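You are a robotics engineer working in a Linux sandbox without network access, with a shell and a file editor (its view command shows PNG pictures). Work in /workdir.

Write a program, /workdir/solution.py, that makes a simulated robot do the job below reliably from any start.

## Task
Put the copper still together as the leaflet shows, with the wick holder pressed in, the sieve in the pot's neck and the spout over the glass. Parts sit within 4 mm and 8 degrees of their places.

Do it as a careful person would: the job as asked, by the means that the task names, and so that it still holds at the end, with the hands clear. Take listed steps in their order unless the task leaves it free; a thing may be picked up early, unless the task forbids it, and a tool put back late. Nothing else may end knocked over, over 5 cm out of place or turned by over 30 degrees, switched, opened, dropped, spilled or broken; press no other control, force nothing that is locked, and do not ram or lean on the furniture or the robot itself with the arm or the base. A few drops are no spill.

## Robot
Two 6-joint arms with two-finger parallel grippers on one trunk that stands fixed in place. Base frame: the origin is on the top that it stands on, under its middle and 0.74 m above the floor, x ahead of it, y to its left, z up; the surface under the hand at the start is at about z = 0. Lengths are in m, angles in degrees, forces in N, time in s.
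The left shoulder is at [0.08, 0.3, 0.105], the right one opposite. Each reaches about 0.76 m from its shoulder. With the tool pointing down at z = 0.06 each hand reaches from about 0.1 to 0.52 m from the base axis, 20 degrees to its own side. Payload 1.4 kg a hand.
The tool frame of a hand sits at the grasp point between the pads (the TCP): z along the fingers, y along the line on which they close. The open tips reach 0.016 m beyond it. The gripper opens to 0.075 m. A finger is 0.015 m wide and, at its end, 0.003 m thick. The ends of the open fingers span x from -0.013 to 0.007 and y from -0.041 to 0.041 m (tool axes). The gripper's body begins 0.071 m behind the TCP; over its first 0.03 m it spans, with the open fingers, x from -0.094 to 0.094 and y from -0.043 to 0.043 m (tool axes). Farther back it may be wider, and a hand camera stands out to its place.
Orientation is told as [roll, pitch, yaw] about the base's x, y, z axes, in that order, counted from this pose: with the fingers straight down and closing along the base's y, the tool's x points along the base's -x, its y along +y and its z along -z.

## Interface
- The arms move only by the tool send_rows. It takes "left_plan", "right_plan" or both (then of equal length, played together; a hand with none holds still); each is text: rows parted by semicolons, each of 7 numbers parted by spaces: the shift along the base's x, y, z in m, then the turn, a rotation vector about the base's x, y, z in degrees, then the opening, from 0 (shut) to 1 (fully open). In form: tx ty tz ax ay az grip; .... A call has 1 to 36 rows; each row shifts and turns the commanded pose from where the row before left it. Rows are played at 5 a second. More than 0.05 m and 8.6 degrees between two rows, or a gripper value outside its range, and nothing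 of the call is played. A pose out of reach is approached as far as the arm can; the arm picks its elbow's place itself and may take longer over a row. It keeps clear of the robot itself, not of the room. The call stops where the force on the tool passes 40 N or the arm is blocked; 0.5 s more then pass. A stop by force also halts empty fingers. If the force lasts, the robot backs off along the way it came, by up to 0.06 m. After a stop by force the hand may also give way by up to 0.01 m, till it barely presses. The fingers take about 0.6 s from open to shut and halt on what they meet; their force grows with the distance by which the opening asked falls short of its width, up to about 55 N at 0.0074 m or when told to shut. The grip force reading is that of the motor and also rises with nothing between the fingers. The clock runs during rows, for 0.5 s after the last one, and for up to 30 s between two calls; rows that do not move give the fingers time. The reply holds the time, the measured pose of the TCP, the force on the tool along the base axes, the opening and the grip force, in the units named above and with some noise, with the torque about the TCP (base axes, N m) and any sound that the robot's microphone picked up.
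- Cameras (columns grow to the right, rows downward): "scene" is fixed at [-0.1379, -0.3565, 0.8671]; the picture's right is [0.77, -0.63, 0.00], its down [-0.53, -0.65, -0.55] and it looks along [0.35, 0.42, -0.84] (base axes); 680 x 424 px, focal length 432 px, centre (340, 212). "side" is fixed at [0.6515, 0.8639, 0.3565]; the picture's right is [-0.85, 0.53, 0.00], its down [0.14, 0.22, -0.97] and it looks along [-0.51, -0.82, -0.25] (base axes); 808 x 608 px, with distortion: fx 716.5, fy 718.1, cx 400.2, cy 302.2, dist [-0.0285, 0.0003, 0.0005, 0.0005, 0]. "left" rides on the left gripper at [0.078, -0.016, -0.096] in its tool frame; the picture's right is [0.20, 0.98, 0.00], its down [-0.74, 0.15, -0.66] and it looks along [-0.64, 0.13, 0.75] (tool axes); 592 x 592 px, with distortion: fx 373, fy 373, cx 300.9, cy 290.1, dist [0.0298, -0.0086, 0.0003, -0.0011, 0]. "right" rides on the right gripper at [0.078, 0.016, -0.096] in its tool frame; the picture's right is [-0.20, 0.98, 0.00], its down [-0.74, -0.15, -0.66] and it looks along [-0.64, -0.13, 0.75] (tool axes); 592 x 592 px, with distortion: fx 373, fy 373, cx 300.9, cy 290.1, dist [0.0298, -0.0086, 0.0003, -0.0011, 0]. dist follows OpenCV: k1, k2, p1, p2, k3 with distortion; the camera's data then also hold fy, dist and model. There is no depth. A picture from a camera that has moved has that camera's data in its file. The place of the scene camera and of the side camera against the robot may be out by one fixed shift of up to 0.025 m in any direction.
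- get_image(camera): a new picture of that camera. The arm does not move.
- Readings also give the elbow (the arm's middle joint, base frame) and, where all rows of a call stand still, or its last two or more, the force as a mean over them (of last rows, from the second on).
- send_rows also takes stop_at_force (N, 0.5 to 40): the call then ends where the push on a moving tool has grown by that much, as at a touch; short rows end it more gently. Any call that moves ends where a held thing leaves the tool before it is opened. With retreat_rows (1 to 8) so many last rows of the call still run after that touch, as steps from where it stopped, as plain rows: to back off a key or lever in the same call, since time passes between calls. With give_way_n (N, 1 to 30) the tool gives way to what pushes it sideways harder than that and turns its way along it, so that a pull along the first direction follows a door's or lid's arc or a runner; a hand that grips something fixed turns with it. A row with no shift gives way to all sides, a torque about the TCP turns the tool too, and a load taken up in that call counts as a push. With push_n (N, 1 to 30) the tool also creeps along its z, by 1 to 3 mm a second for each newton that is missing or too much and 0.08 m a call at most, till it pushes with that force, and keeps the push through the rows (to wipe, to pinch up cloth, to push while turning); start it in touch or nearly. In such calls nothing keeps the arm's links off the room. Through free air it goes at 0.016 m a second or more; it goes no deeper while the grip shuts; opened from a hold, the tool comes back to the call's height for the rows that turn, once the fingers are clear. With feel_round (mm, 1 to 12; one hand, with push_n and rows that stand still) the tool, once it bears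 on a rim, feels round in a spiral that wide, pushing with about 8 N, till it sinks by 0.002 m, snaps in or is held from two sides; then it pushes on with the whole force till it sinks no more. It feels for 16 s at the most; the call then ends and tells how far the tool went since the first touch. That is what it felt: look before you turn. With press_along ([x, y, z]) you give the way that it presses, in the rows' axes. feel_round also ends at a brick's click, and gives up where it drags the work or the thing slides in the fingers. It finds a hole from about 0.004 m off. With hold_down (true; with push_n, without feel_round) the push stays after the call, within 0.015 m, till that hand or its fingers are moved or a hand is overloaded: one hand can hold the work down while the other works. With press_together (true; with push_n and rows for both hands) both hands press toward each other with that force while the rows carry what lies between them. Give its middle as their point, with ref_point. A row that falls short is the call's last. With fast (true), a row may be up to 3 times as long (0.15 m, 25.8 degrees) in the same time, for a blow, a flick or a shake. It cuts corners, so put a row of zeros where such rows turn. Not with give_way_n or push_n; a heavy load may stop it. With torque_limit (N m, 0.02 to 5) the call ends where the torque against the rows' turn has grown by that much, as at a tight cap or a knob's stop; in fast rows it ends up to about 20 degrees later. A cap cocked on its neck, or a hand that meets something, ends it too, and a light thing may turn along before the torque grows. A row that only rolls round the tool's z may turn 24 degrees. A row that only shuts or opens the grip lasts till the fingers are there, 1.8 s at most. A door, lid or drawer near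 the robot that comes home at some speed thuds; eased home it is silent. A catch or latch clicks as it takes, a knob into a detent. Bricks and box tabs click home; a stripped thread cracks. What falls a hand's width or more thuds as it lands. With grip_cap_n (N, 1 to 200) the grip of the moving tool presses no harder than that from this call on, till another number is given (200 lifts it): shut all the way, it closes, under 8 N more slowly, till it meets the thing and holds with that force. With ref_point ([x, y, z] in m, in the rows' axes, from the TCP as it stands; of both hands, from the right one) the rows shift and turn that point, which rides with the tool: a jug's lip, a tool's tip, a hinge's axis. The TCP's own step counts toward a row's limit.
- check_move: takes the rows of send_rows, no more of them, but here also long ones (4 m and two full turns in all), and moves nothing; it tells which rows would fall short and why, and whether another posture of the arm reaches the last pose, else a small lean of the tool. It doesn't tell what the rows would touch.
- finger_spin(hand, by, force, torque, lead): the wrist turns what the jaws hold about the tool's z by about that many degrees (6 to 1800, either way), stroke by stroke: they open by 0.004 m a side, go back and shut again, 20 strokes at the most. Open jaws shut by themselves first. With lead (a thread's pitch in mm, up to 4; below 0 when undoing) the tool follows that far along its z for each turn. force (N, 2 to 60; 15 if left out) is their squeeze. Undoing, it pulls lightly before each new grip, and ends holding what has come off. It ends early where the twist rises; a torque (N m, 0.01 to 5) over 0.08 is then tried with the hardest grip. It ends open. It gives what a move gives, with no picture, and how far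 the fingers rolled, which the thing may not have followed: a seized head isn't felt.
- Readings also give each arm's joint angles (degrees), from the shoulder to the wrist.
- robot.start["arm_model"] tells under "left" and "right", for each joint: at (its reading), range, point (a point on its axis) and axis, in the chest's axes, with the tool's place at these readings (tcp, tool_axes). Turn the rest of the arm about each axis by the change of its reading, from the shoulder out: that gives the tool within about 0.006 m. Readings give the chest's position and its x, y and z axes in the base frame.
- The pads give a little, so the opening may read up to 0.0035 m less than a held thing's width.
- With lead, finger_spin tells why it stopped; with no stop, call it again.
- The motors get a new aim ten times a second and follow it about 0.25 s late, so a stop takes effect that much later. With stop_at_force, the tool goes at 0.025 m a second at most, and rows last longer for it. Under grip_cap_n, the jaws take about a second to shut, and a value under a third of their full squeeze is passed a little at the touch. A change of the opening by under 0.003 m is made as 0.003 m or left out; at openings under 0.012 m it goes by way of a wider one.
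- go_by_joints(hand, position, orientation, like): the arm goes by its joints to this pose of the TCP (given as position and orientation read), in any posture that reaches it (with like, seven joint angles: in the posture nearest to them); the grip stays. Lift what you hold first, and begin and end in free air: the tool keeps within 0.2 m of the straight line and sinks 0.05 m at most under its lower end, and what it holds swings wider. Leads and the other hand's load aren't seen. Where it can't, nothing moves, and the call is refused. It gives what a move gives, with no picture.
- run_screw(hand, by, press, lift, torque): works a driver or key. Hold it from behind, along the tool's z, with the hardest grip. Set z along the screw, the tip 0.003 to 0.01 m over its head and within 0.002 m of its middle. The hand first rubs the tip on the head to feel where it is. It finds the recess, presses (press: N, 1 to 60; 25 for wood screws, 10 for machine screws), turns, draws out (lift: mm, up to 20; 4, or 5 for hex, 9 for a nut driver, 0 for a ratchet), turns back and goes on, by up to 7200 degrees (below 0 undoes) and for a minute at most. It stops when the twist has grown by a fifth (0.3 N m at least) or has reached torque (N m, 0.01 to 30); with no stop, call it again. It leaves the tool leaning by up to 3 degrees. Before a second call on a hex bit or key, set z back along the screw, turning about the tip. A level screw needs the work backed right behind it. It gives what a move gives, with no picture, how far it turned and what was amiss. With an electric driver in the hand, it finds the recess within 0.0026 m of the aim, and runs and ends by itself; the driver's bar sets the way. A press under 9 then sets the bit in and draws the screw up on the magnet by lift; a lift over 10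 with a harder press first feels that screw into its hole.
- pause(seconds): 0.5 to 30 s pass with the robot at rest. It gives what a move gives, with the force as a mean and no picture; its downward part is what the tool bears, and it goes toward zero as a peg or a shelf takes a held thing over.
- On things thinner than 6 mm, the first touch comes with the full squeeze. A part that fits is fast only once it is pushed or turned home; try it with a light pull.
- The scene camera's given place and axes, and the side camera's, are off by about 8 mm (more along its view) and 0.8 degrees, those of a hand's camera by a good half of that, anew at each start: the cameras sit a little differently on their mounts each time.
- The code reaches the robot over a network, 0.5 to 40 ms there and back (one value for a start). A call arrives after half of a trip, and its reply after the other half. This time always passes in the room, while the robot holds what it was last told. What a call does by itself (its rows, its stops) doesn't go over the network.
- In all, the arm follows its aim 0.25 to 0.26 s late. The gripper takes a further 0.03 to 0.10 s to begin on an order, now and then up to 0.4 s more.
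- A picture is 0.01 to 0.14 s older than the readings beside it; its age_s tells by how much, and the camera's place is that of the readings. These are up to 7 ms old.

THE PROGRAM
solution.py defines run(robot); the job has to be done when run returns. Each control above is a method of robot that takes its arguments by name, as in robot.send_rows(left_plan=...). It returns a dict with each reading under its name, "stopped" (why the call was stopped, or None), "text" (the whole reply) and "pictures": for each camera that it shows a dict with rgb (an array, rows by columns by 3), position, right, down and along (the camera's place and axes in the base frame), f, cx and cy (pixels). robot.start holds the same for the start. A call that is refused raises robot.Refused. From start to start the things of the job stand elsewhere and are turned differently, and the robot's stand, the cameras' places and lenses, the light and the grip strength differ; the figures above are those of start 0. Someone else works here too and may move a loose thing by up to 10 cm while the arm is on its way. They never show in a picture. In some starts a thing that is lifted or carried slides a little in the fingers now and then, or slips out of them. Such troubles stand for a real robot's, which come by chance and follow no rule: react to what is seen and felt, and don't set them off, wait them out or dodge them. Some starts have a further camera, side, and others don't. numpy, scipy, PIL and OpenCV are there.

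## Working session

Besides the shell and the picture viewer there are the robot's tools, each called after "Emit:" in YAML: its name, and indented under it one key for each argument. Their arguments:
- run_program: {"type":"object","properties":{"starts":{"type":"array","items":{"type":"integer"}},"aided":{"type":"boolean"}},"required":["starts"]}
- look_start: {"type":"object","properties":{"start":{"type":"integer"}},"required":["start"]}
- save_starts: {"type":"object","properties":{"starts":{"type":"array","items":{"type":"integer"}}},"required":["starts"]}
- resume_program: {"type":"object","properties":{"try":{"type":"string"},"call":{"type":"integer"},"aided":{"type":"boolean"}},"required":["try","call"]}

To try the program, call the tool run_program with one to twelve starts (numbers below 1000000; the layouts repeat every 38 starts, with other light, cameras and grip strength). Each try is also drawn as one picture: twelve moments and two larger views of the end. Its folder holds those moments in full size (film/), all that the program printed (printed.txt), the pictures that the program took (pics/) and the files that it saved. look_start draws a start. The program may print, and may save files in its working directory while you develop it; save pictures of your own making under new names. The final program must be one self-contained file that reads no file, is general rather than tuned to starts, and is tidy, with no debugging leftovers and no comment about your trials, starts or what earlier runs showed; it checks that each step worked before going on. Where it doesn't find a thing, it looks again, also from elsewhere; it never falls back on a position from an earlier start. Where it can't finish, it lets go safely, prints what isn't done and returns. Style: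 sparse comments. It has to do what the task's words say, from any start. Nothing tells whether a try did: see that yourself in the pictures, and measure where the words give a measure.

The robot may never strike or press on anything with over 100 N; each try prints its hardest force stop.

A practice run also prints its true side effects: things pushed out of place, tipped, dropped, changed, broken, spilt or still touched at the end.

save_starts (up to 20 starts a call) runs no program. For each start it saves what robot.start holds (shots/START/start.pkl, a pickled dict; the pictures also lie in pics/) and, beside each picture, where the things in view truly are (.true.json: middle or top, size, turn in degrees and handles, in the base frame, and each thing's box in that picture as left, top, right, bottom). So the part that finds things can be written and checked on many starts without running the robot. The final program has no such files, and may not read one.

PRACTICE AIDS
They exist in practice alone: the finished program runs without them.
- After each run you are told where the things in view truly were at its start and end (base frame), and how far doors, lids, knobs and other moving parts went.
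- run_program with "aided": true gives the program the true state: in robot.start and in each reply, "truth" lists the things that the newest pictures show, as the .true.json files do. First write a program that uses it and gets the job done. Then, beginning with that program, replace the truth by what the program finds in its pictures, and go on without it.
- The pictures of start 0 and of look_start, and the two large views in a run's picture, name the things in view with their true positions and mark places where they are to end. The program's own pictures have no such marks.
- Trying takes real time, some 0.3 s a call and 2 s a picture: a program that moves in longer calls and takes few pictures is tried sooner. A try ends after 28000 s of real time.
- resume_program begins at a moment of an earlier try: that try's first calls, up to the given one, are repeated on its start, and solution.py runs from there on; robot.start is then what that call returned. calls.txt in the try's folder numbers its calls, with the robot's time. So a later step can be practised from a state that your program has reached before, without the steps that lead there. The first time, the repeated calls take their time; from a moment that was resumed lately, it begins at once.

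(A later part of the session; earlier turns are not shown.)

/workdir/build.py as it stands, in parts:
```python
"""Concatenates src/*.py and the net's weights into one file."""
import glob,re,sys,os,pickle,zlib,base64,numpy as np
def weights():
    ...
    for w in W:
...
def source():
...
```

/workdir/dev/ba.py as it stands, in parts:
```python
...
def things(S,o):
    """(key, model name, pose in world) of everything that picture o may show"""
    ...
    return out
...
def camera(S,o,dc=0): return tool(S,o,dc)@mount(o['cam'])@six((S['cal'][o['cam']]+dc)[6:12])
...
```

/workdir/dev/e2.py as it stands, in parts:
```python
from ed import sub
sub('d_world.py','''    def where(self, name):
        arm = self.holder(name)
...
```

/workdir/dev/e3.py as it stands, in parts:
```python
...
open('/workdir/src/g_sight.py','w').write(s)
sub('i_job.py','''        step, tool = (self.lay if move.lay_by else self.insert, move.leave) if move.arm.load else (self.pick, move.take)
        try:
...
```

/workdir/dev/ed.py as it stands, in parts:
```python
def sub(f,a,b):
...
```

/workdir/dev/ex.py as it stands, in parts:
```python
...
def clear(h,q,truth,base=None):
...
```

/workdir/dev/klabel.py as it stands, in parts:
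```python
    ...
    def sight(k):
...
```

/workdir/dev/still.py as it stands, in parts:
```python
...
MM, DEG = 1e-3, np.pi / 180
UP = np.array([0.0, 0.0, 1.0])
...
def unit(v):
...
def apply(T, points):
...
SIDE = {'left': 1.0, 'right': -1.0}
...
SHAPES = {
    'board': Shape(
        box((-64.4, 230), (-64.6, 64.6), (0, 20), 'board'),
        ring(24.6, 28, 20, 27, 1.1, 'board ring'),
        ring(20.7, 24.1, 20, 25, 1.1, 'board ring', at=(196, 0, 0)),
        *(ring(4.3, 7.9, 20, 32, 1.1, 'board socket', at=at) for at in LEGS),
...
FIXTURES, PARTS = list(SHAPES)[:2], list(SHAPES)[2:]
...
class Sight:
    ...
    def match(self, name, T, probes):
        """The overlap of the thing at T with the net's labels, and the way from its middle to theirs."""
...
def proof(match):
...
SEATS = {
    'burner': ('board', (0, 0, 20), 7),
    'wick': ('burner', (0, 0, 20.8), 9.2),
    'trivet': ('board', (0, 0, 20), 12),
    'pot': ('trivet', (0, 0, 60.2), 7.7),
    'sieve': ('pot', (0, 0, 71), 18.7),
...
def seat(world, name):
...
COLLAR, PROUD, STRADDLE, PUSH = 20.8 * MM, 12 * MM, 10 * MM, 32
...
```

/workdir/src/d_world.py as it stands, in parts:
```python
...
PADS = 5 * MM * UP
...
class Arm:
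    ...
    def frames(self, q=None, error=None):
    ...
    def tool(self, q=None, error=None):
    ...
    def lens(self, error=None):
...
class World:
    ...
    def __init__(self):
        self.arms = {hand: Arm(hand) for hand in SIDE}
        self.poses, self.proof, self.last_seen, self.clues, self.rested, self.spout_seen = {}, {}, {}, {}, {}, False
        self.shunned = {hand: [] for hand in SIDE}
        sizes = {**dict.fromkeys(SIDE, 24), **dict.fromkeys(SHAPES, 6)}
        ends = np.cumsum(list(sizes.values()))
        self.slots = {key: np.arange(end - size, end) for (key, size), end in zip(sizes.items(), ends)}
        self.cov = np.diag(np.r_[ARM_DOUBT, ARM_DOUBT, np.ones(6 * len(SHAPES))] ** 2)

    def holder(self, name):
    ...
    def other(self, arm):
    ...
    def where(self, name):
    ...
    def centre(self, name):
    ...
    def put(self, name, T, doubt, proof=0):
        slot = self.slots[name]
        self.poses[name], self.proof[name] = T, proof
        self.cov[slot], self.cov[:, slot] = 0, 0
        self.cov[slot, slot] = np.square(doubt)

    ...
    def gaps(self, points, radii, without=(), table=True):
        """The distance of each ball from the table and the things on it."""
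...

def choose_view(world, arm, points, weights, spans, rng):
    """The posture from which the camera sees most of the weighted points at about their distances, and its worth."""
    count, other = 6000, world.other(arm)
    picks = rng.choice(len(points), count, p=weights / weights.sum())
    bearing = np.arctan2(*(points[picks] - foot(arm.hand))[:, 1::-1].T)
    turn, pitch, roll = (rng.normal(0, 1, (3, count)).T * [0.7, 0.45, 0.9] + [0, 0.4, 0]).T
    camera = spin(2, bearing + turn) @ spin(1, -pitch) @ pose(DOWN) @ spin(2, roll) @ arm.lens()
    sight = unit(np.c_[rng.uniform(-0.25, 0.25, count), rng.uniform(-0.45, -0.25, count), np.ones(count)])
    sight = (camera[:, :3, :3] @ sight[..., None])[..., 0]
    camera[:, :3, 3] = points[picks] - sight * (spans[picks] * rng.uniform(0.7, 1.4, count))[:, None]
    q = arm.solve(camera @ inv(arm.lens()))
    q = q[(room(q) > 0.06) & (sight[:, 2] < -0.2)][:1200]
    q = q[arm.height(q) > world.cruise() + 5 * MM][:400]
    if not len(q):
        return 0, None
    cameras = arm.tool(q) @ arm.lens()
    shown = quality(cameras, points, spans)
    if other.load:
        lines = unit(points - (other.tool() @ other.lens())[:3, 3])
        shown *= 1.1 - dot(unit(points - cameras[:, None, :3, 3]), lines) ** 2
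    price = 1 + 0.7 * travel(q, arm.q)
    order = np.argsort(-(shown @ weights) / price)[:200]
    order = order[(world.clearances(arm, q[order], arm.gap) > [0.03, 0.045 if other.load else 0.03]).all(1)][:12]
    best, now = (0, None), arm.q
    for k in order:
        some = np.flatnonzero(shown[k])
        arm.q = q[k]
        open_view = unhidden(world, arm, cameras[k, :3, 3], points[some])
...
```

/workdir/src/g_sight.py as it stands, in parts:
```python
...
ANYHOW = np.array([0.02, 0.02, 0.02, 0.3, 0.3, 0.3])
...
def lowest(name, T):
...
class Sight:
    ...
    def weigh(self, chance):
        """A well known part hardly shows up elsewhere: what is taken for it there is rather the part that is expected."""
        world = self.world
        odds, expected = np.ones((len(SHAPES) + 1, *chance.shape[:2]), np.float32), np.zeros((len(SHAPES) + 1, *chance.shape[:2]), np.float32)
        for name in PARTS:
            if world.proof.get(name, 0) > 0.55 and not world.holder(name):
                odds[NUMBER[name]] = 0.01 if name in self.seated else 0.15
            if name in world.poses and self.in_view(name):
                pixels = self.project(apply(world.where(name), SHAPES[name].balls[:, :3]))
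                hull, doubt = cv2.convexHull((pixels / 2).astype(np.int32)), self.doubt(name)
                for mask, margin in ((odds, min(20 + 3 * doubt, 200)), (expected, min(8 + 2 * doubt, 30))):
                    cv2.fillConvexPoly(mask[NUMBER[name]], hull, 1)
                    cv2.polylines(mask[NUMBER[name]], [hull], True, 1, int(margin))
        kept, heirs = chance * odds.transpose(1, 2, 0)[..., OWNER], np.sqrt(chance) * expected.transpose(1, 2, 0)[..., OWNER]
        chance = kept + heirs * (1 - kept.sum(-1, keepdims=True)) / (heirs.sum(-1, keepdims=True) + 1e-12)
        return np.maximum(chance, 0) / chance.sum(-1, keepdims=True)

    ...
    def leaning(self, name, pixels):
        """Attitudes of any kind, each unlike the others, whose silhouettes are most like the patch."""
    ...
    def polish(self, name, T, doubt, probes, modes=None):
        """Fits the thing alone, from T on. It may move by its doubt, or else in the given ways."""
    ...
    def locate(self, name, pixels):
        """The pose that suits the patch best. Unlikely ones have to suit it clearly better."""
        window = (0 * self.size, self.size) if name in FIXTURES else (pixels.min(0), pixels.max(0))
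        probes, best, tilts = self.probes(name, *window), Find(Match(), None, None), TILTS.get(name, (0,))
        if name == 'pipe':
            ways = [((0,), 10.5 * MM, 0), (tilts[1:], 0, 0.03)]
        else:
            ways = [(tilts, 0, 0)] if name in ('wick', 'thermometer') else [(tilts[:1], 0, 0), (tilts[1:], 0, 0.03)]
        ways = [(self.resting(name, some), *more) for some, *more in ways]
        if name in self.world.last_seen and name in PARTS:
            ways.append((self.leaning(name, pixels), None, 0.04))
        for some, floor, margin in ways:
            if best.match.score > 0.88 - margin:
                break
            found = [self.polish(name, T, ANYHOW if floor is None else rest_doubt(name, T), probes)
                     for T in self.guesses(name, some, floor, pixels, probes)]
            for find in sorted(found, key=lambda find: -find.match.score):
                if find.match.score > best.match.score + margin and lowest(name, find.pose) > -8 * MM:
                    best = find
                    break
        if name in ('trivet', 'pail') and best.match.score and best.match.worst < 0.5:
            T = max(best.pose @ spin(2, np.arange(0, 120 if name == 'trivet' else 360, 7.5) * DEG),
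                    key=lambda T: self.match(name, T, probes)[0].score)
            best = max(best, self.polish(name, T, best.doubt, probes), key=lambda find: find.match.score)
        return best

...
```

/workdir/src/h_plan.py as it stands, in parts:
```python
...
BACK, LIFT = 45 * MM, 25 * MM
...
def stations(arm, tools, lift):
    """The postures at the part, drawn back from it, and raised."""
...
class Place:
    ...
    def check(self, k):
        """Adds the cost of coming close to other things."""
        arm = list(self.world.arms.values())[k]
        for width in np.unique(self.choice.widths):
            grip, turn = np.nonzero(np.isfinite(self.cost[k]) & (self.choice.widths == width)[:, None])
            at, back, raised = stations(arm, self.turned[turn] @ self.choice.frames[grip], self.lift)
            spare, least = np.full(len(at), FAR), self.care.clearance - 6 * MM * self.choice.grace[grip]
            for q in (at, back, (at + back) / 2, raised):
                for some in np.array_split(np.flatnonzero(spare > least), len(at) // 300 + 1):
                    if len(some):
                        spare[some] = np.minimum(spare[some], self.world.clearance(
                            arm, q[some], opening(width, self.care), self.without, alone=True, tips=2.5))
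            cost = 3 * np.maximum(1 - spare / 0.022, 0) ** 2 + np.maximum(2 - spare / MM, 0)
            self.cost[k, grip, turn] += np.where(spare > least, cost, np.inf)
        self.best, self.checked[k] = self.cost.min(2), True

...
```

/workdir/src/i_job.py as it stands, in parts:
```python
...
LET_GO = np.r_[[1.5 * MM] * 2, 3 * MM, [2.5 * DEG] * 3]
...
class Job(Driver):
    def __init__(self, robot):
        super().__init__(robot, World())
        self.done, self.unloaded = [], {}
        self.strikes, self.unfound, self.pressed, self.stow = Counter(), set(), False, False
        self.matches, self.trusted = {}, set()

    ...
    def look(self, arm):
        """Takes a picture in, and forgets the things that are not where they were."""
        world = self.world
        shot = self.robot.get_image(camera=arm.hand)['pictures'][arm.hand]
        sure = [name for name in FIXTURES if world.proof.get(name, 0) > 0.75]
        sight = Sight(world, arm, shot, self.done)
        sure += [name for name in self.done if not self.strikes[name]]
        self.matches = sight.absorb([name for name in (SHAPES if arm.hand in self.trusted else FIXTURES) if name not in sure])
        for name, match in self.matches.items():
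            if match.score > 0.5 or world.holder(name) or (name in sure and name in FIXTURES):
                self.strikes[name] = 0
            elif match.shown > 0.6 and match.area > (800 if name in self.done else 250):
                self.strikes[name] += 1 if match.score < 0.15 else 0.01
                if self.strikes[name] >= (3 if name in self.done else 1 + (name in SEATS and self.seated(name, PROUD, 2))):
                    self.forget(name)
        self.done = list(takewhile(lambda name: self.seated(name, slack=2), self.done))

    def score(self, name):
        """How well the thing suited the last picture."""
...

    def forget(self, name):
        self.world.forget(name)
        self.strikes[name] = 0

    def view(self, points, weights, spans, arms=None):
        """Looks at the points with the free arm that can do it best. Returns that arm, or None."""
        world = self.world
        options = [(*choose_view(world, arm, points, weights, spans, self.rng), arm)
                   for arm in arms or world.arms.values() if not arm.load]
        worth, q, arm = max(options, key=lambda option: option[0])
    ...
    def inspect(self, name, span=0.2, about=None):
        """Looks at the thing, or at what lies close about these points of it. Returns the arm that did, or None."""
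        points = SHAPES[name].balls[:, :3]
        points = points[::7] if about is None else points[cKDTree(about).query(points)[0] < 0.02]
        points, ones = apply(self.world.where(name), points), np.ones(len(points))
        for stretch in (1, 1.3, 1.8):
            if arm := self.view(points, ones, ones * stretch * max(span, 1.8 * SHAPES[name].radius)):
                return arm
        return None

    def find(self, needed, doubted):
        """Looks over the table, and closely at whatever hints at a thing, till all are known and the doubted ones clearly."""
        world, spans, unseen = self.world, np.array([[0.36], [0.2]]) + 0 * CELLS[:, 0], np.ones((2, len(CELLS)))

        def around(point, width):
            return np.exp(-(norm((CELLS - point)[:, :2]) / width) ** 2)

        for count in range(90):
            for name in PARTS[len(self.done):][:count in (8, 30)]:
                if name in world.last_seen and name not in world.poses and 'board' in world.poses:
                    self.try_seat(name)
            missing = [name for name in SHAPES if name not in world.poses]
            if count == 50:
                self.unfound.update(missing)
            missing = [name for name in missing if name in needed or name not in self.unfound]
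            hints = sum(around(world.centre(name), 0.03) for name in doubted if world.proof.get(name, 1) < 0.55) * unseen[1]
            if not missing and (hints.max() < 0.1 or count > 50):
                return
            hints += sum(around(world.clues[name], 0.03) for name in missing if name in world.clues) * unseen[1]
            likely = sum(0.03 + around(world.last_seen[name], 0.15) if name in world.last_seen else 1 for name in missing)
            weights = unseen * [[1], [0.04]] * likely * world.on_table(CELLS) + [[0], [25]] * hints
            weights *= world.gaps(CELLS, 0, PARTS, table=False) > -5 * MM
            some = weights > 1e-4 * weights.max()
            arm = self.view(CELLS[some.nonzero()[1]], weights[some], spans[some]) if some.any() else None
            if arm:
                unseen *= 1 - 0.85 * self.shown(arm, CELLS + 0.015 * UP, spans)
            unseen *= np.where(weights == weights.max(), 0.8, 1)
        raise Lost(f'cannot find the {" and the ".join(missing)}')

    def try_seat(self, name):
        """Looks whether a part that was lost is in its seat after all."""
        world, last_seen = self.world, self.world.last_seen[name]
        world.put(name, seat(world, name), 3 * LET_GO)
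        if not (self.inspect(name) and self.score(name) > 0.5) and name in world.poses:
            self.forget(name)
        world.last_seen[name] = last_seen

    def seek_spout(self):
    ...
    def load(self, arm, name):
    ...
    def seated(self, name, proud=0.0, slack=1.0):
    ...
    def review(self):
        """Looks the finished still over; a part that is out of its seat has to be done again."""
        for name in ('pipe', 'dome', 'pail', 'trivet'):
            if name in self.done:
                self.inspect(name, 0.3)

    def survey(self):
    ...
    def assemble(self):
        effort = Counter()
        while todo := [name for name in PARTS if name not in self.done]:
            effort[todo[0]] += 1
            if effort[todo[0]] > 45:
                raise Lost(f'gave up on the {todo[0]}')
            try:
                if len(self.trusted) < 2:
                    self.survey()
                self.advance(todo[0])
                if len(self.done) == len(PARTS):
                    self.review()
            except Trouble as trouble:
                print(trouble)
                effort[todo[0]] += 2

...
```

```bash
cd /workdir; sed -n 262,308p src/g_sight.py; cat dev/t3.py; cat dev/wrap.py; cat dev/ed.py
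```

```text
                world.restore(before, x)
                self.aim()
        return (before, x), H

    # ------------------------------------------------------------ how well a pose suits the picture

    def probes(self, name, low, high):
        """Some of the net's pixels in a window, and how far each is open to the thing."""
        pad = 0.2 * (high - low).max() + 6
        (left, top), (right, bottom) = np.clip([low - pad, high + pad], 0, self.size - 1).astype(int) // 2
        labels = self.labels[top:bottom + 1, left:right + 1]
        strata = np.where(OWNER[labels] == NUMBER[name], labels, 0)
        cells, shares = [], []
        for stratum in np.unique(strata):
            every = np.argwhere(strata == stratum)
            cells.append(every[self.rng.permutation(len(every))[:120 if stratum else 450]] + [top, left])
            shares.append(np.full(len(cells[-1]), 4 * len(every) / len(cells[-1])))
        cells, shares = np.concatenate(cells), np.concatenate(shares)
        rays, chance = self.rays(2 * cells[:, ::-1] + 0.5), self.chance[cells[:, 0], cells[:, 1]]
        depth = self.world.cast(self.eye, rays, [name])[0]
        unknown = [len(LABELS) + NUMBER[other] for other in SHAPES if other not in self.world.poses and other != name]
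        hidden = np.maximum(chance[:, [1, *unknown]].sum(1), self.world.behind_robot(self.arm, self.eye, rays, np.minimum(depth, 0.6)))
        openness = 1 - 0.9 * hidden * (1 - chance[:, len(LABELS) + NUMBER[name]])
        return Probes(chance, rays, shares * openness, openness, depth)

    def match(self, name, T, probes):
        """The overlap of the thing at T with the net's labels, and the way from its middle to theirs."""
        chance, rays, shares, openness, depth = probes
        t, kind = SHAPES[name].cast(T, self.eye, rays)
        kinds = np.flatnonzero(OWNER == NUMBER[name])
        drawn = (kind[:, None] == kinds) & (t < depth + 2 * MM)[:, None]
        drawn, seen = np.c_[drawn, drawn.any(1)], chance[:, [*kinds, len(LABELS) + NUMBER[name]]]
        both, either = shares @ (drawn * seen), shares @ np.maximum(drawn, seen) + 1e-6
        weights = np.sqrt(either) * np.r_[np.ones(len(kinds)), len(kinds)]
        middles = [unit((shares * mask[:, -1]) @ rays) for mask in (drawn, seen)]
        score, area = weights @ (both / either) / weights.sum(), shares @ drawn[:, -1]
        shown, spout = area / (shares / openness @ np.isfinite(t) + 1), (both * both / either)[:-1] @ (kinds == SPOUT)
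        return Match(score, ((both + 25) / (either + 25)).min(), area, shown, spout), middles

    def extent(self, name, T):
        balls = SHAPES[name].balls[:, :3]
        pixels = self.project(apply(T, balls))
        return pixels.min(0), pixels.max(0), self.inside(pixels).mean()

    def check(self, name):
        T = self.world.where(name)
        low, high, inside = self.extent(name, T)
"""t3.py RUN first:last:step : redo looks with the old and the new code"""
import rv,glob,sys,pickle,wrap,still_old,still,io
from truth import *
class U(pickle.Unpickler):
    def find_class(s,m,n): return getattr(still_old,n) if m=='still' else super().find_class(m,n)
d=glob.glob('/workdir/runs/*'+sys.argv[1])[-1]; F=rv.files(d); R=[]
for k in range(*map(int,sys.argv[2].split(':'))):
    l=pickle.load(open(d+'/looks/%03d.pkl'%k,'rb')); l['shot']['rgb']=cv2.imread(F[k-1])[:,:,::-1].copy(); res=[]
    for mod,w in((still_old,U(io.BytesIO(l['before'])).load()),(still,pickle.loads(l['before']))):
        m=mod.Sight(w,w.arms[l['hand']],l['shot'],l['done']).absorb([n for n in PARTS if n not in l['done']]); res.append((m,w))
    (a,wa),(b,wb)=res
    for n in b:
        if n in a and b[n].area>400 and b[n].shown>.5:
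            R.append((a[n].score,b[n].score,1e3*norm(wa.centre(n)-wb.centre(n))))
            if abs(R[-1][0]-R[-1][1])>.1 or R[-1][2]>1: print(k,n,'%.2f %.2f %.1fmm'%R[-1],end='; ')
print('\nmean',np.mean(R,0).tolist(),len(R))
"""Development only: runs the job with a log, snapshots and errors against the truth."""
import os; os.environ.setdefault('OPENBLAS_NUM_THREADS','1')
from truth import *
import still,pickle,time,traceback,functools,resource,glob,builtins
cv2.setNumThreads(1)
np.set_printoptions(precision=1,suppress=True,linewidth=250)
LOG=[None]
def log(*a):
    LOG[0]=LOG[0] or open('log.txt','a')
    builtins.print(*a,file=LOG[0],flush=True)
def say(*a): log('!!',*a)
still.print=say
class Spy:
    def __init__(s,robot): s.r=robot; s.start=robot.start; s.Refused=robot.Refused; s.n=0; s.pics=0; s.truth=robot.start.get('truth'); s.t=0; s.known={}
    def __getattr__(s,k):
        f=getattr(s.r,k)
        def call(**kw):
            s.n+=1; r=f(**kw)
            if k=='get_image': s.pics+=1; s.truth=r.get('truth'); s.shot=r['pictures'][kw['camera']]; s.known.update({NAMES[t['name']]:t for t in s.truth or [] if t['name'] in NAMES})
            else:
                s.t=r.get('t',s.t)
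                for h in SIDE:
                    if h+'_plan' in kw:
                        with open('trace.txt','a') as fo: builtins.print(s.n,h[0],kw[h+'_plan'].count(';')+1,'cmd',np.array([x.split() for x in kw[h+'_plan'].split(';')],float)[:,:6].sum(0)*[1e3,1e3,1e3,1,1,1],'at',np.array(r[h+'_position'])*1e3,np.array(r[h+'_orientation']),'F',np.array(r[h+'_contact_force']),'gap %.1f'%(r[h+'_finger_gap']*1e3),file=fo)
                if r.get('stopped'): log('   STOP',r['stopped'])
                if 'out of reach' in r['text']: log('   REACH',[l for l in r['text'].split('\n') if 'reach' in l][0][:300],[(np.array(r[h+'_joint angles'])).round().tolist() for h in SIDE])
                extra=[l for l in r['text'].split('\n') if 'sound' in l or 'heard' in l]
                if extra: log('   SOUND',extra)
            return r
        return call
def mid(n): return np.array([{'pail':.013,'pipe':.065}.get(n,0),0,(SHAPES[n].high[2])/2])
def errors(w,truth,names):
    out=[]
    for t in truth or []:
        n=NAMES.get(t['name'])
        if n in names and n in w.poses and n!='leaflet':
            T=w.where(n); out.append('%s%s/%.1f(%.1f)'%(n[:4],(1e3*(apply(T,mid(n))-t['centre'])).round(1),tilt(T)/DEG,t['tilt']))
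    return ' '.join(out)
class Logged(Job):
    focus=None
    def __getstate__(s): return {k:v for k,v in s.__dict__.items() if k not in('robot','reply')}
    def look(s,arm,*a,**k):
        w=s.world; before=pickle.dumps(w); t=time.process_time(); known=set(w.poses)
        super().look(arm,*a,**k); m=s.matches; r=s.robot
        os.makedirs('looks',exist_ok=True)
        pickle.dump(dict(before=before,after=pickle.dumps(w),hand=arm.hand,done=list(s.done),truth=r.truth,call=r.n,shot={k:v for k,v in r.shot.items() if k!='rgb'}),open('looks/%03d.pkl'%r.pics,'wb'))
        names=[s.focus,SEATS[s.focus][0]] if s.focus else list(set(w.poses)-known)
        log('  pic',r.pics,'c%d'%r.n,arm.hand[0],'%.1fs'%(time.process_time()-t),' '.join('%s:%.2f/%d'%(n[:4],m[n].score,m[n].area) for n in m if n in names or (m[n].score<.5 and m[n].area>100)),'|',errors(w,r.truth,names))
        return m
    def advance(s,name,*a):
        s.focus=name; os.makedirs('snaps',exist_ok=True); pickle.dump(s,open('snaps/%04d_%s.pkl'%(s.robot.n,name),'wb'))
        log('ADVANCE',name,'call',s.robot.n,'t %.0f'%s.robot.t,'cpu %.0f'%time.process_time()); return super().advance(name,*a)
def traced(name):
    f=getattr(Job,name)
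    def g(s,*a,**k):
        log(' ',name,*[x if isinstance(x,str) else x.hand if isinstance(x,Arm) else '' for x in a]); return f(s,*a,**k)
    setattr(Logged,name,g)
for n in('try_seat','seek_spout','pick','lay','insert','release','inspect','press','drop','review','forget'):
    if hasattr(Job,n): traced(n)
_plan=still.next_move
def planned(world,name,*a):
    t=time.process_time(); m=_plan(world,name,*a)
    log('  plan',m.name,m.arm.hand,'w %.0f gap %.0f d %.0f'%(m.width*1e3,m.gap*1e3,m.depth*1e3),'lay' if m.lay_by else 'seat','lean',None if m.take is None else round(180-tilt(m.take)/DEG),round(180-tilt(m.leave)/DEG),'%.1fs'%(time.process_time()-t)); return m
still.next_move=planned
def finish(job):
    w=job.world; pickle.dump(job,open('end.pkl','wb'))
    print('t %.0f calls %d pics %d cpu %.0f MB %d'%(job.robot.t,job.robot.n,job.robot.pics,time.process_time(),resource.getrusage(0).ru_maxrss/1e3),'todo',[n for n in PARTS if n not in job.done][:3])
def align(w,tr):
    n=[k for k in tr if k in w.poses and k!='leaflet']; A=np.array([apply(w.where(k),mid(k)) for k in n]); B=np.array([tr[k]['centre'] for k in n])
    R=Rotation.align_vectors((B-B.mean(0))*[1,1,0],(A-A.mean(0))*[1,1,0])[0]; E=R.apply(A-A.mean(0))-(B-B.mean(0))
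    return ' '.join('%s %.0f/%.0f'%(k[:4],1e3*norm(e),tilt(w.where(k))/DEG-tr[k]['tilt']) for k,e in zip(n,E) if norm(e)>.0025 or abs(tilt(w.where(k))/DEG-tr[k]['tilt'])>5)
def survey(robot):
    spy=Spy(robot); job=Logged(spy)
    try:
        for arm in job.world.arms.values(): job.glide(arm,[DEG*np.array([0,15,70,70,0,0]),REST])
        job.find(FIXTURES,list(SHAPES))
    except Exception: log(traceback.format_exc()); print(traceback.format_exc()[-300:])
    print('off:',align(job.world,spy.known),'weak',{k:round(v,2) for k,v in job.world.proof.items() if v<.55}); finish(job)
def run(robot,snap=None):
    spy=Spy(robot)
    if snap:
        job=pickle.load(open(snap,'rb')); job.robot=spy; job.reply=robot.start
    else: job=Logged(spy)
    try: job.work()
    except Exception: log(traceback.format_exc()); print(traceback.format_exc()[-400:])
    finish(job)
def sub(f,a,b):
    p='/workdir/src/'+f; s=open(p).read(); assert s.count(a)==1,(f,s.count(a),a); open(p,'w').write(s.replace(a,b))
```

```bash
cd /workdir; cat runs/039_start240/printed.txt | uniq -c; ls runs/039_start240; head -30 runs/039_start240/calls.txt; wc -l runs/039_start240/calls.txt; cat tmp/kl.log
```

```text
      4 the right arm was stopped: out of reach
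      1 the left arm was stopped: out of reach
     13 no free way for the left arm
      1 the left arm was stopped: out of reach
      1 cannot tell how the thermometer lies in the hand
      1 the still is put together
calls.txt
film
film.png
pics
printed.txt
solution.py
1 2.4 s send_rows
2 4.7 s send_rows
3 7.9 s send_rows
4 8.0 s get_image
5 11.4 s send_rows
6 11.4 s get_image
7 14.7 s send_rows
8 14.8 s get_image
9 16.5 s send_rows
10 16.5 s get_image
11 18.6 s send_rows
12 18.7 s get_image
13 21.2 s send_rows
14 21.2 s get_image
15 24.3 s send_rows
16 24.3 s get_image
17 28.3 s send_rows
18 28.4 s get_image
19 33.6 s send_rows
20 33.7 s get_image
21 36.7 s send_rows
22 36.8 s get_image
23 44.9 s send_rows
24 44.9 s get_image
25 48.1 s send_rows
26 48.1 s get_image
27 51.6 s send_rows
28 51.7 s get_image
29 56.1 s send_rows
30 56.1 s get_image
604 runs/039_start240/calls.txt
040_start240 143 qa 0.40 {'coil': 9, 'wick': 3, 'leaf': 1, 'ther': 4} ther90:130/0.06 wick90:45/0.05 ther90:4/0.11 90s
```

```bash
cd /workdir/dev; cp still.py still_old.py; cat > e41.py <<'EOF'
from ed import sub
sub('i_job.py',"""        self.strikes, self.unfound, self.pressed, self.stow = Counter(), set(), False, False
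""","""        self.unfound, self.pressed, self.stow = set(), False, False
""")
sub('i_job.py',"""        sure += [name for name in self.done if not self.strikes[name]]
""","")
sub('i_job.py',"""            if match.score > 0.5 or world.holder(name) or (name in sure and name in FIXTURES):
                self.strikes[name] = 0
            elif match.shown > 0.6 and match.area > (800 if name in self.done else 250):
                self.strikes[name] += 1 if match.score < 0.15 else 0.01
                if self.strikes[name] >= (3 if name in self.done else 1 + (name in SEATS and self.seated(name, PROUD, 2))):
                    self.forget(name)
""","""            misses, line = world.misses[name], unit(world.centre(name) - sight.eye)
            if match.score > 0.5 or world.holder(name) or name in sure:
                misses.clear()
            elif match.score < 0.15 and match.shown > 0.6 and match.area > (800 if name in self.done else 250):
                if all(line @ other < 0.9 for other in misses):
                    misses.append(line)
                if len(misses) >= (3 if name in self.done else 1 + (name in SEATS and self.seated(name, PROUD, 2))):
                    world.forget(name)
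""")
sub('i_job.py',"""    def forget(self, name):
        self.world.forget(name)
        self.strikes[name] = 0

    def view(self, points, weights, spans, arms=None):
        \"\"\"Looks at the points with the free arm that can do it best. Returns that arm, or None.\"\"\"
        world = self.world
        options = [(*choose_view(world, arm, points, weights, spans, self.rng), arm)
""","""    def view(self, points, weights, spans, arms=None, unlike=()):
        \"\"\"Looks at the points with the free arm that can do it best. Returns that arm, or None.\"\"\"
        world = self.world
        options = [(*choose_view(world, arm, points, weights, spans, unlike, self.rng), arm)
""")
sub('i_job.py',"""        for stretch in (1, 1.3, 1.8):
            if arm := self.view(points, ones, ones * stretch * max(span, 1.8 * SHAPES[name].radius)):
                return arm
""","""        for stretch in np.array([1, 1.3, 1.8]) * max(span, 1.8 * SHAPES[name].radius):
            if arm := self.view(points, ones, ones * stretch, unlike=self.world.misses[name]):
                return arm
""")
sub('i_job.py',"[:count in (8, 30)]","[:count in (0, 8, 30)]")
sub('i_job.py',"""        world, last_seen = self.world, self.world.last_seen[name]
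        world.put(name, seat(world, name), 3 * LET_GO)
        if not (self.inspect(name) and self.score(name) > 0.5) and name in world.poses:
            self.forget(name)
        world.last_seen[name] = last_seen
""","""        world, last_seen = self.world, self.world.last_seen[name]
        world.put(name, seat(world, name), 3 * LET_GO)
        if not (self.inspect(name) and self.score(name) > 0.5) and name in world.poses:
            world.forget(name)
        world.last_seen[name] = last_seen
""")
sub('i_job.py',"""        self.forget(name)
        if above:""","""        world.forget(name)
        if above:""")
sub('i_job.py',"""        \"\"\"Looks the finished still over; a part that is out of its seat has to be done again.\"\"\"
        for name in ('pipe', 'dome', 'pail', 'trivet'):
            if name in self.done:
                self.inspect(name, 0.3)
""","""        \"\"\"Looks the finished still over, and again at any seated part that a picture has missed.\"\"\"
        for name in ('pipe', 'dome', 'pail', 'trivet') if len(self.done) == len(PARTS) else ():
            if name in self.done:
                self.inspect(name, 0.3)
        for name in PARTS * 3:
            if name in self.done and self.world.misses[name]:
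                self.inspect(name)
        for name in self.done:
            self.world.misses[name].clear()
""")
sub('i_job.py',"""                if len(self.done) == len(PARTS):
                    self.review()
""","""                self.review()
""")
sub('i_job.py',"effort[todo[0]] > 45","effort[todo[0]] > 75")
sub('d_world.py',"""        self.shunned = {hand: [] for hand in SIDE}
""","""        self.shunned = {hand: [] for hand in SIDE}
        self.misses = {name: [] for name in SHAPES}  # the lines of sight along which a thing was not seen in its place
""")
sub('d_world.py',"""        self.poses[name], self.proof[name] = T, proof
""","""        self.poses[name], self.proof[name], self.misses[name] = T, proof, []
""")
sub('d_world.py',"""def choose_view(world, arm, points, weights, spans, rng):
    \"\"\"The posture from which the camera sees most of the weighted points at about their distances, and its worth.\"\"\"
""","""def choose_view(world, arm, points, weights, spans, unlike, rng):
    \"\"\"The posture that shows most of the weighted points at about their distances, not along the given lines, and its worth.\"\"\"
""")
sub('d_world.py',"""    if other.load:
        lines = unit(points - (other.tool() @ other.lens())[:3, 3])
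        shown *=""","""    for lines in [*unlike, unit(points - (other.tool() @ other.lens())[:3, 3])] if other.load else unlike:
        shown *=""")
EOF
python3 e41.py; grep -n "last_seen\|rested" ../src/*.py
```

```text
../src/d_world.py:95:        self.poses, self.proof, self.last_seen, self.clues, self.rested, self.spout_seen = {}, {}, {}, {}, {}, False
../src/d_world.py:125:        self.last_seen[name] = self.centre(name)
../src/g_sight.py:320:        if name not in self.world.last_seen:
../src/g_sight.py:388:        if name in self.world.last_seen and name in PARTS:
../src/g_sight.py:478:        elif name not in world.last_seen or len(pixels) < 70:
../src/h_plan.py:216:    if len(avoid) and world.holder(name) and abs(tilt(np.array(lays)) - tilt(world.rested[name])).min() > 10 * DEG:
../src/h_plan.py:217:        lays = [*lays, pose(world.rested[name][:3, :3])]
../src/i_job.py:99:                if name in world.last_seen and name not in world.poses and 'board' in world.poses:
../src/i_job.py:109:            likely = sum(0.03 + around(world.last_seen[name], 0.15) if name in world.last_seen else 1 for name in missing)
../src/i_job.py:121:        world, last_seen = self.world, self.world.last_seen[name]
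../src/i_job.py:125:        world.last_seen[name] = last_seen
../src/i_job.py:228:            taken, world.rested[name] = arm.tool(), world.poses[name]
../src/i_job.py:249:        world.last_seen[name] = world.centre(name)
```

```bash
cd /workdir/dev; cat > e42.py <<'EOF'
from ed import sub
sub('d_world.py',"self.last_seen[name] = self.centre(name)","self.last_seen[name] = self.where(name)")
sub('i_job.py',"world.last_seen[name] = world.centre(name)","world.last_seen[name] = T")
sub('i_job.py',"""            likely = sum(0.03 + around(world.last_seen[name], 0.15) if name in world.last_seen else 1 for name in missing)
""","""            likely = sum(0.03 + around(apply(world.last_seen[name], SHAPES[name].centre), 0.15) if name in world.last_seen else 1
                         for name in missing)
""")
sub('g_sight.py',"""            ways.append((self.leaning(name, pixels), None, 0.04))
""","""            ways.append((self.leaning(name, pixels), None, 0.04))
            if name not in self.world.poses and lowest(name, self.world.last_seen[name]) > 15 * MM:
                best = self.polish(name, self.world.last_seen[name], ANYHOW, probes)
""")
sub('g_sight.py',"""        odds, expected = np.ones((len(SHAPES) + 1, *chance.shape[:2]), np.float32), np.zeros((len(SHAPES) + 1, *chance.shape[:2]), np.float32)
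""","""        odds = np.ones((len(SHAPES) + 1, *chance.shape[:2]), np.float32)
        expected = 0 * odds
""")
sub('h_plan.py',"""            at, back, raised = stations(arm, self.turned[turn] @ self.choice.frames[grip], self.lift)
""","""            tools = self.turned[turn] @ self.choice.frames[grip]
            at, back, raised = stations(arm, tools, self.lift)
""")
sub('h_plan.py',"""            self.cost[k, grip, turn] += np.where(spare > least, cost, np.inf)
""","""            sight = apply(tools, np.linspace(arm.lens()[:3, 3], PADS, 5)[1:4])
            cost += 2.5 * (self.world.gaps(np.hstack([sight, sight + LIFT * UP]), 0, self.without) < 4 * MM).any(1)
            self.cost[k, grip, turn] += np.where(spare > least, cost, np.inf)
""")
sub('h_plan.py','"""Adds the cost of coming close to other things."""','"""Adds the cost of coming close to other things, and of having them in front of the camera."""')
EOF
python3 e42.py; cd ..; python3 build.py; awk '{d=$2-p; if(d>12) print $1,$2,d,$4,$5,$6,$7; p=$2}' runs/039_start240/calls.txt; cut -d' ' -f4- runs/039_start240/calls.txt | sort | uniq -c; ls runs/039_start240/pics | wc -l; ls runs/039_start240/pics | head -5; cat dev/dry.py
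```

```text
500 852.1 36.6 send_rows   
502 868.5 16.4 send_rows   
513 907.3 12.4 send_rows   
529 940.4 14.2 send_rows   
    200 get_image
    404 send_rows
408
000_left.json
000_left.png
000_right.json
000_right.png
000_scene.json
"""dry run of the job on a fake robot that sees nothing wrong"""
from slips import *
import collections,tfall,sys
os.chdir('../tmp'); open('log.txt','w')
job=pickle.load(open('../runs/026_start204/end.pkl','rb')); job.__class__=Slippy; job.todrop=sys.argv[1:]; w=job.world; w.rested={}; w.spout_seen=True
fresh=Job(Fake())
for a,b in((job,fresh),(w,fresh.world)):
    for k,v in b.__dict__.items(): a.__dict__.setdefault(k,v)
class F(Fake):
    n=0; pics=0; width={}
    def send_rows(s,**kw):
        r=super().send_rows(**kw)
        for h in SIDE:
            if s.g[h]==0: r[h+'_finger_gap']=s.width[h]-MM
        return r
r=F(); r.T=dict(job.aim); job.robot=r; job.reply=r.reply(); rng=np.random.default_rng(1)
def look(s,arm,*a,**k):
    for n in PARTS:
        if n not in w.poses:
            w.poses[n]=shift(w.last_seen[n]); w.put(n,tfall.fallen(w,n,tfall.FELL[n][0],rng),LYING,1); w.spout_seen=True
        w.proof[n]=1
    s.matches={n:Match(1) for n in SHAPES}; return s.matches
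Logged.look=look
Logged.press=lambda s,n:setattr(s,'pressed',True)
pick=Logged.pick
def p(s,n,m): r.width[m.arm.hand]=m.width; return pick(s,n,m)
Logged.pick=p
job.work(); print(r.calls,'%.0f'%r.t,'%.1f'%time.process_time(),job.done)
```

```bash
cd /workdir; sed -n 484,506p runs/039_start240/calls.txt; cd dev; sed -i 's/w.poses\[n\]=shift(w.last_seen\[n\])/w.poses[n]=w.last_seen[n]/' dry.py; grep -n "last_seen\|strikes\|\.forget\|choose_view" *.py | grep -v "^still\|^e[0-9]" | head -20; time python3 dry.py; time python3 dry.py pipe dome
```

```text
484 770.5 s get_image
485 774.6 s send_rows
486 774.6 s get_image
487 780.6 s send_rows
488 780.7 s get_image
489 788.1 s send_rows
490 788.1 s get_image
491 795.6 s send_rows
492 795.6 s get_image
493 802.4 s send_rows
494 802.4 s get_image
495 805.8 s send_rows
496 805.9 s get_image
497 814.2 s send_rows
498 815.5 s send_rows
499 815.5 s get_image
500 852.1 s send_rows
501 852.1 s get_image
502 868.5 s send_rows
503 869.7 s send_rows
504 874.8 s send_rows
505 874.8 s get_image
506 883.5 s send_rows
collect.py:12:        opts=[(*choose_view(w,a,cells,need,.36,rng,.02),a) for a in w.arms.values()]
collect.py:29:            v,q=choose_view(w,a,p,np.ones(1),rng.uniform(.12,.2)+.03*tries,rng,.03); w.poses[n]=keep; a.q=now
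drops.py:47:    c=w.centre(name) if name in w.poses else w.last_seen[name]
drops.py:48:    if arm.load: job.unload(arm); job.forget(name)
dry.py:20:            w.poses[n]=w.last_seen[n]; w.put(n,tfall.fallen(w,n,tfall.FELL[n][0],rng),LYING,1); w.spout_seen=True
e.py:57:sub(G,'''        if name in self.world.last_seen and name in PARTS:
e.py:61:        if name in self.world.last_seen and name in PARTS:
evf.py:19:            w2.poses.pop(n,None); w2.proof.pop(n,None); w2.last_seen[n]=c; s=Sight(w2,w2.arms[l['hand']],l['shot'],l['done']); f=s.better(n,Match())
exp2.py:11:        v,q=choose_view(w,a,cells,need+1e-6,.3 if k<5 else .2,j.rng); j.go(a,q,FULL)
re2.py:10:    j=Job(Film()); j.trusted=set(SIDE); w=j.world; known={}; first={}; prev=None; F=rv.files(d); lost=collections.Counter(); forget=j.forget
re2.py:15:    j.forget=f
re2.py:22:                else: j.forget(j.unload(me))
216 312 28.1 ['burner', 'wick', 'trivet', 'pot', 'sieve', 'column', 'dome', 'glass', 'pail', 'coil', 'pipe', 'thermometer']
207 315 28.7 ['burner', 'wick', 'trivet', 'pot', 'sieve', 'column', 'dome', 'glass', 'pail', 'coil', 'pipe', 'thermometer']
real	0m29.438s
user	0m27.476s
sys	0m0.681s

real	0m29.993s
user	0m27.910s
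sys	0m0.892s
```

```bash
cd /workdir; cp solution.py tmp/solution_keep.py; cat > solution.py <<'EOF'
def run(robot):
    print(robot.start['text'])
EOF
python3 - <<'EOF'
import json,glob,numpy as np
F=sorted(glob.glob('/workdir/runs/039_start240/pics/*.json'))
for f in F[4:]:
    k=int(f.split('/')[-1][:3])
    if k>135:
        j=json.load(open(f)); print(f.split('/')[-1][:5],np.round(j['position'],2),np.round(j['along'],1),end=' | ')
EOF
```

```text
136_r [ 0.37 -0.61  0.23] [ 0.5  0.6 -0.7] | 145_r [ 0.09 -0.04  0.24] [ 0.7  0.2 -0.7] | 147_r [ 0.09 -0.03  0.16] [ 0.7  0.2 -0.7] | 150_r [ 0.1  -0.03  0.12] [ 0.7  0.2 -0.7] | 156_r [ 0.1  -0.03  0.14] [ 0.7  0.2 -0.7] | 158_r [ 0.26 -0.04  0.16] [ 0.5  0.6 -0.6] | 160_r [ 0.26 -0.04  0.14] [ 0.5  0.6 -0.6] | 167_r [ 0.26 -0.04  0.13] [ 0.5  0.6 -0.6] | 171_r [ 0.26 -0.04  0.17] [ 0.5  0.6 -0.6] | 173_r [ 0.19 -0.3   0.23] [ 0.2 -0.3 -0.9] | 175_r [ 0.17 -0.29  0.18] [ 0.2 -0.3 -0.9] | 180_r [ 0.16 -0.28  0.14] [ 0.2 -0.3 -0.9] | 184_r [ 0.16 -0.27  0.16] [ 0.2 -0.3 -0.9] | 187_r [ 0.2  -0.02  0.06] [0.9 0.4 0.3] | 190_r [ 0.2  -0.02  0.05] [0.9 0.3 0.3] | 200_r [ 0.2  -0.02  0.03] [0.9 0.3 0.3] | 206_r [ 0.16 -0.03  0.05] [0.9 0.3 0.4] | 209_l [ 0.26 -0.04  0.22] [ 0.6  0.4 -0.7] | 211_l [ 0.26 -0.04  0.19] [ 0.6  0.4 -0.7] | 225_l [ 0.26 -0.03  0.23] [ 0.6  0.4 -0.7] | 227_l [ 0.4  -0.01  0.25] [ 0.2  0.5 -0.8] | 229_l [ 0.4  -0.02  0.23] [ 0.2  0.5 -0.8] | 233_l [ 0.4  -0.02  0.19] [ 0.2  0.5 -0.8] | 238_l [ 0.4  -0.02  0.21] [ 0.2  0.5 -0.8] | 240_l [ 0.25 -0.01  0.22] [ 0.4  0.4 -0.8] | 242_l [ 0.24 -0.01  0.21] [ 0.4  0.4 -0.8] | 252_l [ 0.24 -0.01  0.2 ] [ 0.4  0.4 -0.8] | 257_l [ 0.25 -0.01  0.24] [ 0.4  0.4 -0.8] | 259_l [0.34 0.29 0.26] [ 0.9  0.2 -0.4] | 261_l [0.37 0.29 0.19] [ 0.9  0.2 -0.4] | 265_l [0.38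 0.29 0.15] [ 0.9  0.2 -0.4] | 272_l [0.38 0.29 0.17] [ 0.9  0.2 -0.4] | 276_l [0.23 0.07 0.24] [ 0.8 -0.5 -0.4] | 278_l [0.23 0.07 0.24] [ 0.8 -0.5 -0.4] | 287_l [0.23 0.07 0.23] [ 0.8 -0.5 -0.3] | 290_l [0.21 0.08 0.27] [ 0.8 -0.5 -0.3] | 293_l [0.04 0.14 0.2 ] [ 0.9  0.4 -0.3] | 295_l [0.08 0.15 0.14] [ 0.9  0.3 -0.3] | 299_l [0.1  0.16 0.1 ] [ 0.9  0.4 -0.3] | 303_l [0.1  0.16 0.12] [ 0.9  0.4 -0.3] | 305_l [0.23 0.09 0.27] [ 0.8 -0.6 -0.2] | 307_l [0.23 0.09 0.26] [ 0.8 -0.6 -0.2] | 316_l [0.23 0.08 0.25] [ 0.8 -0.6 -0.2] | 320_l [0.21 0.1  0.28] [ 0.8 -0.6 -0.2] | 322_l [0.35 0.14 0.18] [-0.1  0.9 -0.4] | 324_l [0.35 0.17 0.13] [-0.1  0.9 -0.4] | 328_l [0.36 0.19 0.1 ] [-0.1  0.9 -0.4] | 334_l [0.35 0.19 0.12] [-0.1  0.9 -0.3] | 337_l [0.29 0.13 0.27] [ 0.3 -0.9 -0.2] | 339_l [0.29 0.12 0.27] [ 0.3 -0.9 -0.2] | 344_l [0.29 0.12 0.25] [ 0.3 -0.9 -0.2] | 348_l [0.29 0.14 0.29] [ 0.3 -0.9 -0.2] | 351_l [0.25 0.19 0.13] [ 1.  -0.1  0.3] | 353_l [0.31 0.18 0.09] [ 1.  -0.1  0.3] | 356_l [0.34 0.17 0.06] [ 1.  -0.1  0.3] | 363_l [0.34 0.17 0.08] [ 1.  -0.1  0.3] | 365_l [0.24 0.11 0.3 ] [ 0.6 -0.7  0.3] | 367_l [0.24 0.11 0.29] [ 0.6 -0.7  0.3] | 377_l [0.24 0.11 0.27] [ 0.6 -0.7  0.3] | 381_l [0.22 0.14 0.29] [ 0.6 -0.7  0.3] | 384_r [ 0.14 -0.22  0.2 ] [ 0.2 -0.  -1. ] | 388_r [ 0.12 -0.23  0.16] [ 0.2 -0.  -1. ] | 393_r [ 0.12 -0.23  0.18] [ 0.2 -0.  -1. ] | 397_r [ 0.35 -0.16  0.2 ] [-0.1 -0.2 -1. ] | 399_r [ 0.34 -0.16  0.19] [-0.1 -0.2 -1. ] | 402_r [ 0.34 -0.15  0.18] [-0.1 -0.2 -1. ] | 405_r [ 0.34 -0.18  0.22] [-0.1 -0.2 -1. ] | 408_r [ 0.31 -0.48  0.26] [ 0.3  0.4 -0.9] | 410_r [ 0.31 -0.48  0.24] [ 0.3  0.4 -0.9] | 413_r [ 0.31 -0.49  0.21] [ 0.3  0.4 -0.9] | 417_r [ 0.31 -0.5   0.22] [ 0.3  0.4 -0.9] | 421_r [ 0.38 -0.05  0.31] [-0.2 -0.4 -0.9] | 423_r [ 0.38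 -0.05  0.3 ] [-0.2 -0.4 -0.9] | 432_r [ 0.38 -0.05  0.29] [-0.2 -0.4 -0.9] | 436_r [ 0.39 -0.06  0.32] [-0.2 -0.4 -0.9] | 438_r [-0.04 -0.44  0.16] [ 0.9 -0.3 -0.2] | 440_r [ 0.01 -0.44  0.1 ] [ 1.  -0.2 -0.2] | 446_r [ 0.03 -0.44  0.07] [ 1.  -0.2 -0.2] | 452_r [ 0.04 -0.44  0.09] [ 1.  -0.2 -0.2] | 455_r [ 0.33 -0.14  0.41] [-0.1  0.2 -1. ] | 456_r [ 0.33 -0.14  0.41] [-0.1  0.2 -1. ] | 460_r [ 0.33 -0.15  0.4 ] [-0.1  0.2 -1. ] | 461_r [ 0.33 -0.15  0.4 ] [-0.1  0.2 -1. ] | 463_r [ 0.33 -0.15  0.35] [-0.1  0.2 -1. ] | 467_r [ 0.33 -0.15  0.33] [-0.1  0.2 -1. ] | 468_r [ 0.33 -0.15  0.33] [-0.1  0.2 -1. ] | 474_r [ 0.32 -0.18  0.34] [-0.1  0.2 -1. ] | 476_r [ 0.25 -0.06  0.37] [ 0.6 -0.4 -0.7] | 478_r [ 0.22 -0.1   0.31] [ 0.8 -0.1 -0.5] | 480_r [ 0.37 -0.5   0.14] [0.3 0.9 0.2] | 482_r [ 0.38 -0.49  0.13] [0.3 0.9 0.1] | 487_r [ 0.41 -0.46  0.12] [0.3 0.9 0.1] | 496_r [ 0.42 -0.46  0.14] [0.3 0.9 0.1] | 498_r [ 0.27 -0.16  0.32] [0.3 0.9 0.2] | 501_r [ 0.28 -0.16  0.3 ] [0.3 0.9 0.2] | 503_l [0.23 0.18 0.37] [ 0.4 -0.9  0.1] | 510_r [ 0.28 -0.16  0.29] [0.3 0.9 0.2] | 511_l [0.23 0.18 0.37] [ 0.4 -0.9  0.1] | 516_r [ 0.24 -0.19  0.31] [0.3 0.9 0.2] | 518_r [ 0.13 -0.26  0.23] [ 0.9  0.3 -0.3] | 520_l [0.23 0.23 0.32] [ 0.9 -0.2 -0.4] | 523_r [ 0.13 -0.17  0.18] [ 0.8 -0.6 -0.1] | 525_r [ 0.06 -0.19  0.3 ] [ 0.6  0.6 -0.6] | 527_l [0.15 0.26 0.28] [ 0.9  0.2 -0.5] | 529_r [ 0.05 -0.04  0.28] [ 0.7  0.5 -0.5] | 531_r [ 0.25 -0.27  0.3 ] [ 0.9 -0.  -0.5] | 533_r [ 0.32 -0.22  0.24] [-0.  -0.9 -0.4] | 535_l [0.25 0.02 0.31] [-0.5 -0.8 -0.4] | 537_r [ 0.35 -0.29  0.33] [ 0.2  0.9 -0.5] | 540_r [ 0.23 -0.33  0.24] [-0.1 -0.9 -0.4] | 542_l [0.33 0.35 0.27] [ 0.9  0.1 -0.5] | 544_l [0.09 0.32 0.25] [ 0.3  0.8 -0.5] | 547_r [0.25 0.02 0.28] [-0.6  0.7 -0.3] | 550_l [0.39 0.28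 0.22] [-0.1 -0.9 -0.3] | 554_l [-0.1   0.2   0.22] [ 0.5 -0.7 -0.5] | 557_r [ 0.24 -0.17  0.26] [ 0.2 -0.6 -0.7] | 559_l [-0.13 -0.14  0.27] [ 0.8 -0.5 -0.4] | 561_r [ 0.14 -0.35  0.25] [ 0.9  0.1 -0.4] | 565_r [ 0.35 -0.24  0.26] [-0.1 -0.3 -0.9] | 567_r [ 0.34 -0.21  0.19] [-0.1 -0.3 -0.9] | 572_r [ 0.35 -0.19  0.16] [-0.1 -0.3 -1. ] | 578_r [ 0.35 -0.19  0.17] [-0.1 -0.3 -1. ] | 582_r [ 0.05 -0.09  0.13] [ 0.8 -0.1 -0.6] | 583_r [ 0.05 -0.09  0.13] [ 0.8 -0.1 -0.6] | 589_r [ 0.04 -0.09  0.15] [ 0.8 -0.1 -0.6] | 592_r [ 0.14 -0.12  0.22] [ 0.1  0.5 -0.9] | 594_r [ 0.14 -0.14  0.18] [ 0.1  0.5 -0.9] | 597_r [ 0.14 -0.14  0.14] [ 0.1  0.5 -0.9] | 602_r [ 0.14 -0.15  0.16] [ 0.1  0.5 -0.9] | 604_r [ 0.2  -0.01  0.31] [0.9 0.2 0.4] | 607_r [ 0.21 -0.    0.3 ] [0.9 0.2 0.4] | 608_r [ 0.21 -0.    0.3 ] [0.9 0.2 0.4] | 613_r [ 0.22 -0.14  0.16] [-0.5  0.2 -0.9] | 619_r [ 0.21 -0.14  0.18] [-0.5  0.2 -0.9] | 621_r [ 0.15 -0.14  0.25] [-0.4  0.2 -0.9] | 623_r [ 0.18 -0.14  0.19] [-0.3  0.2 -0.9] | 626_r [ 0.19 -0.14  0.15] [-0.3  0.2 -0.9] | 631_r [ 0.19 -0.14  0.17] [-0.3  0.2 -0.9] | 634_r [ 0.26 -0.08  0.32] [0.5 0.8 0.3] | 637_r [ 0.26 -0.09  0.32] [0.5 0.8 0.3] | 640_r [ 0.26 -0.09  0.31] [0.5 0.8 0.3] | 644_r [ 0.25 -0.12  0.31] [0.5 0.8 0.4] | 646_r [ 0.25 -0.04  0.47] [ 0.4 -0.  -0.9] | 648_r [ 0.33 -0.25  0.43] [-0.1  1.  -0.2] | 651_l [0.2  0.09 0.42] [ 0.6  0.1 -0.8] | 653_r [ 0.32 -0.28  0.3 ] [ 0.2  0.9 -0.3] | 655_r [ 0.16 -0.18  0.32] [ 0.8  0.4 -0.4] | 
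```

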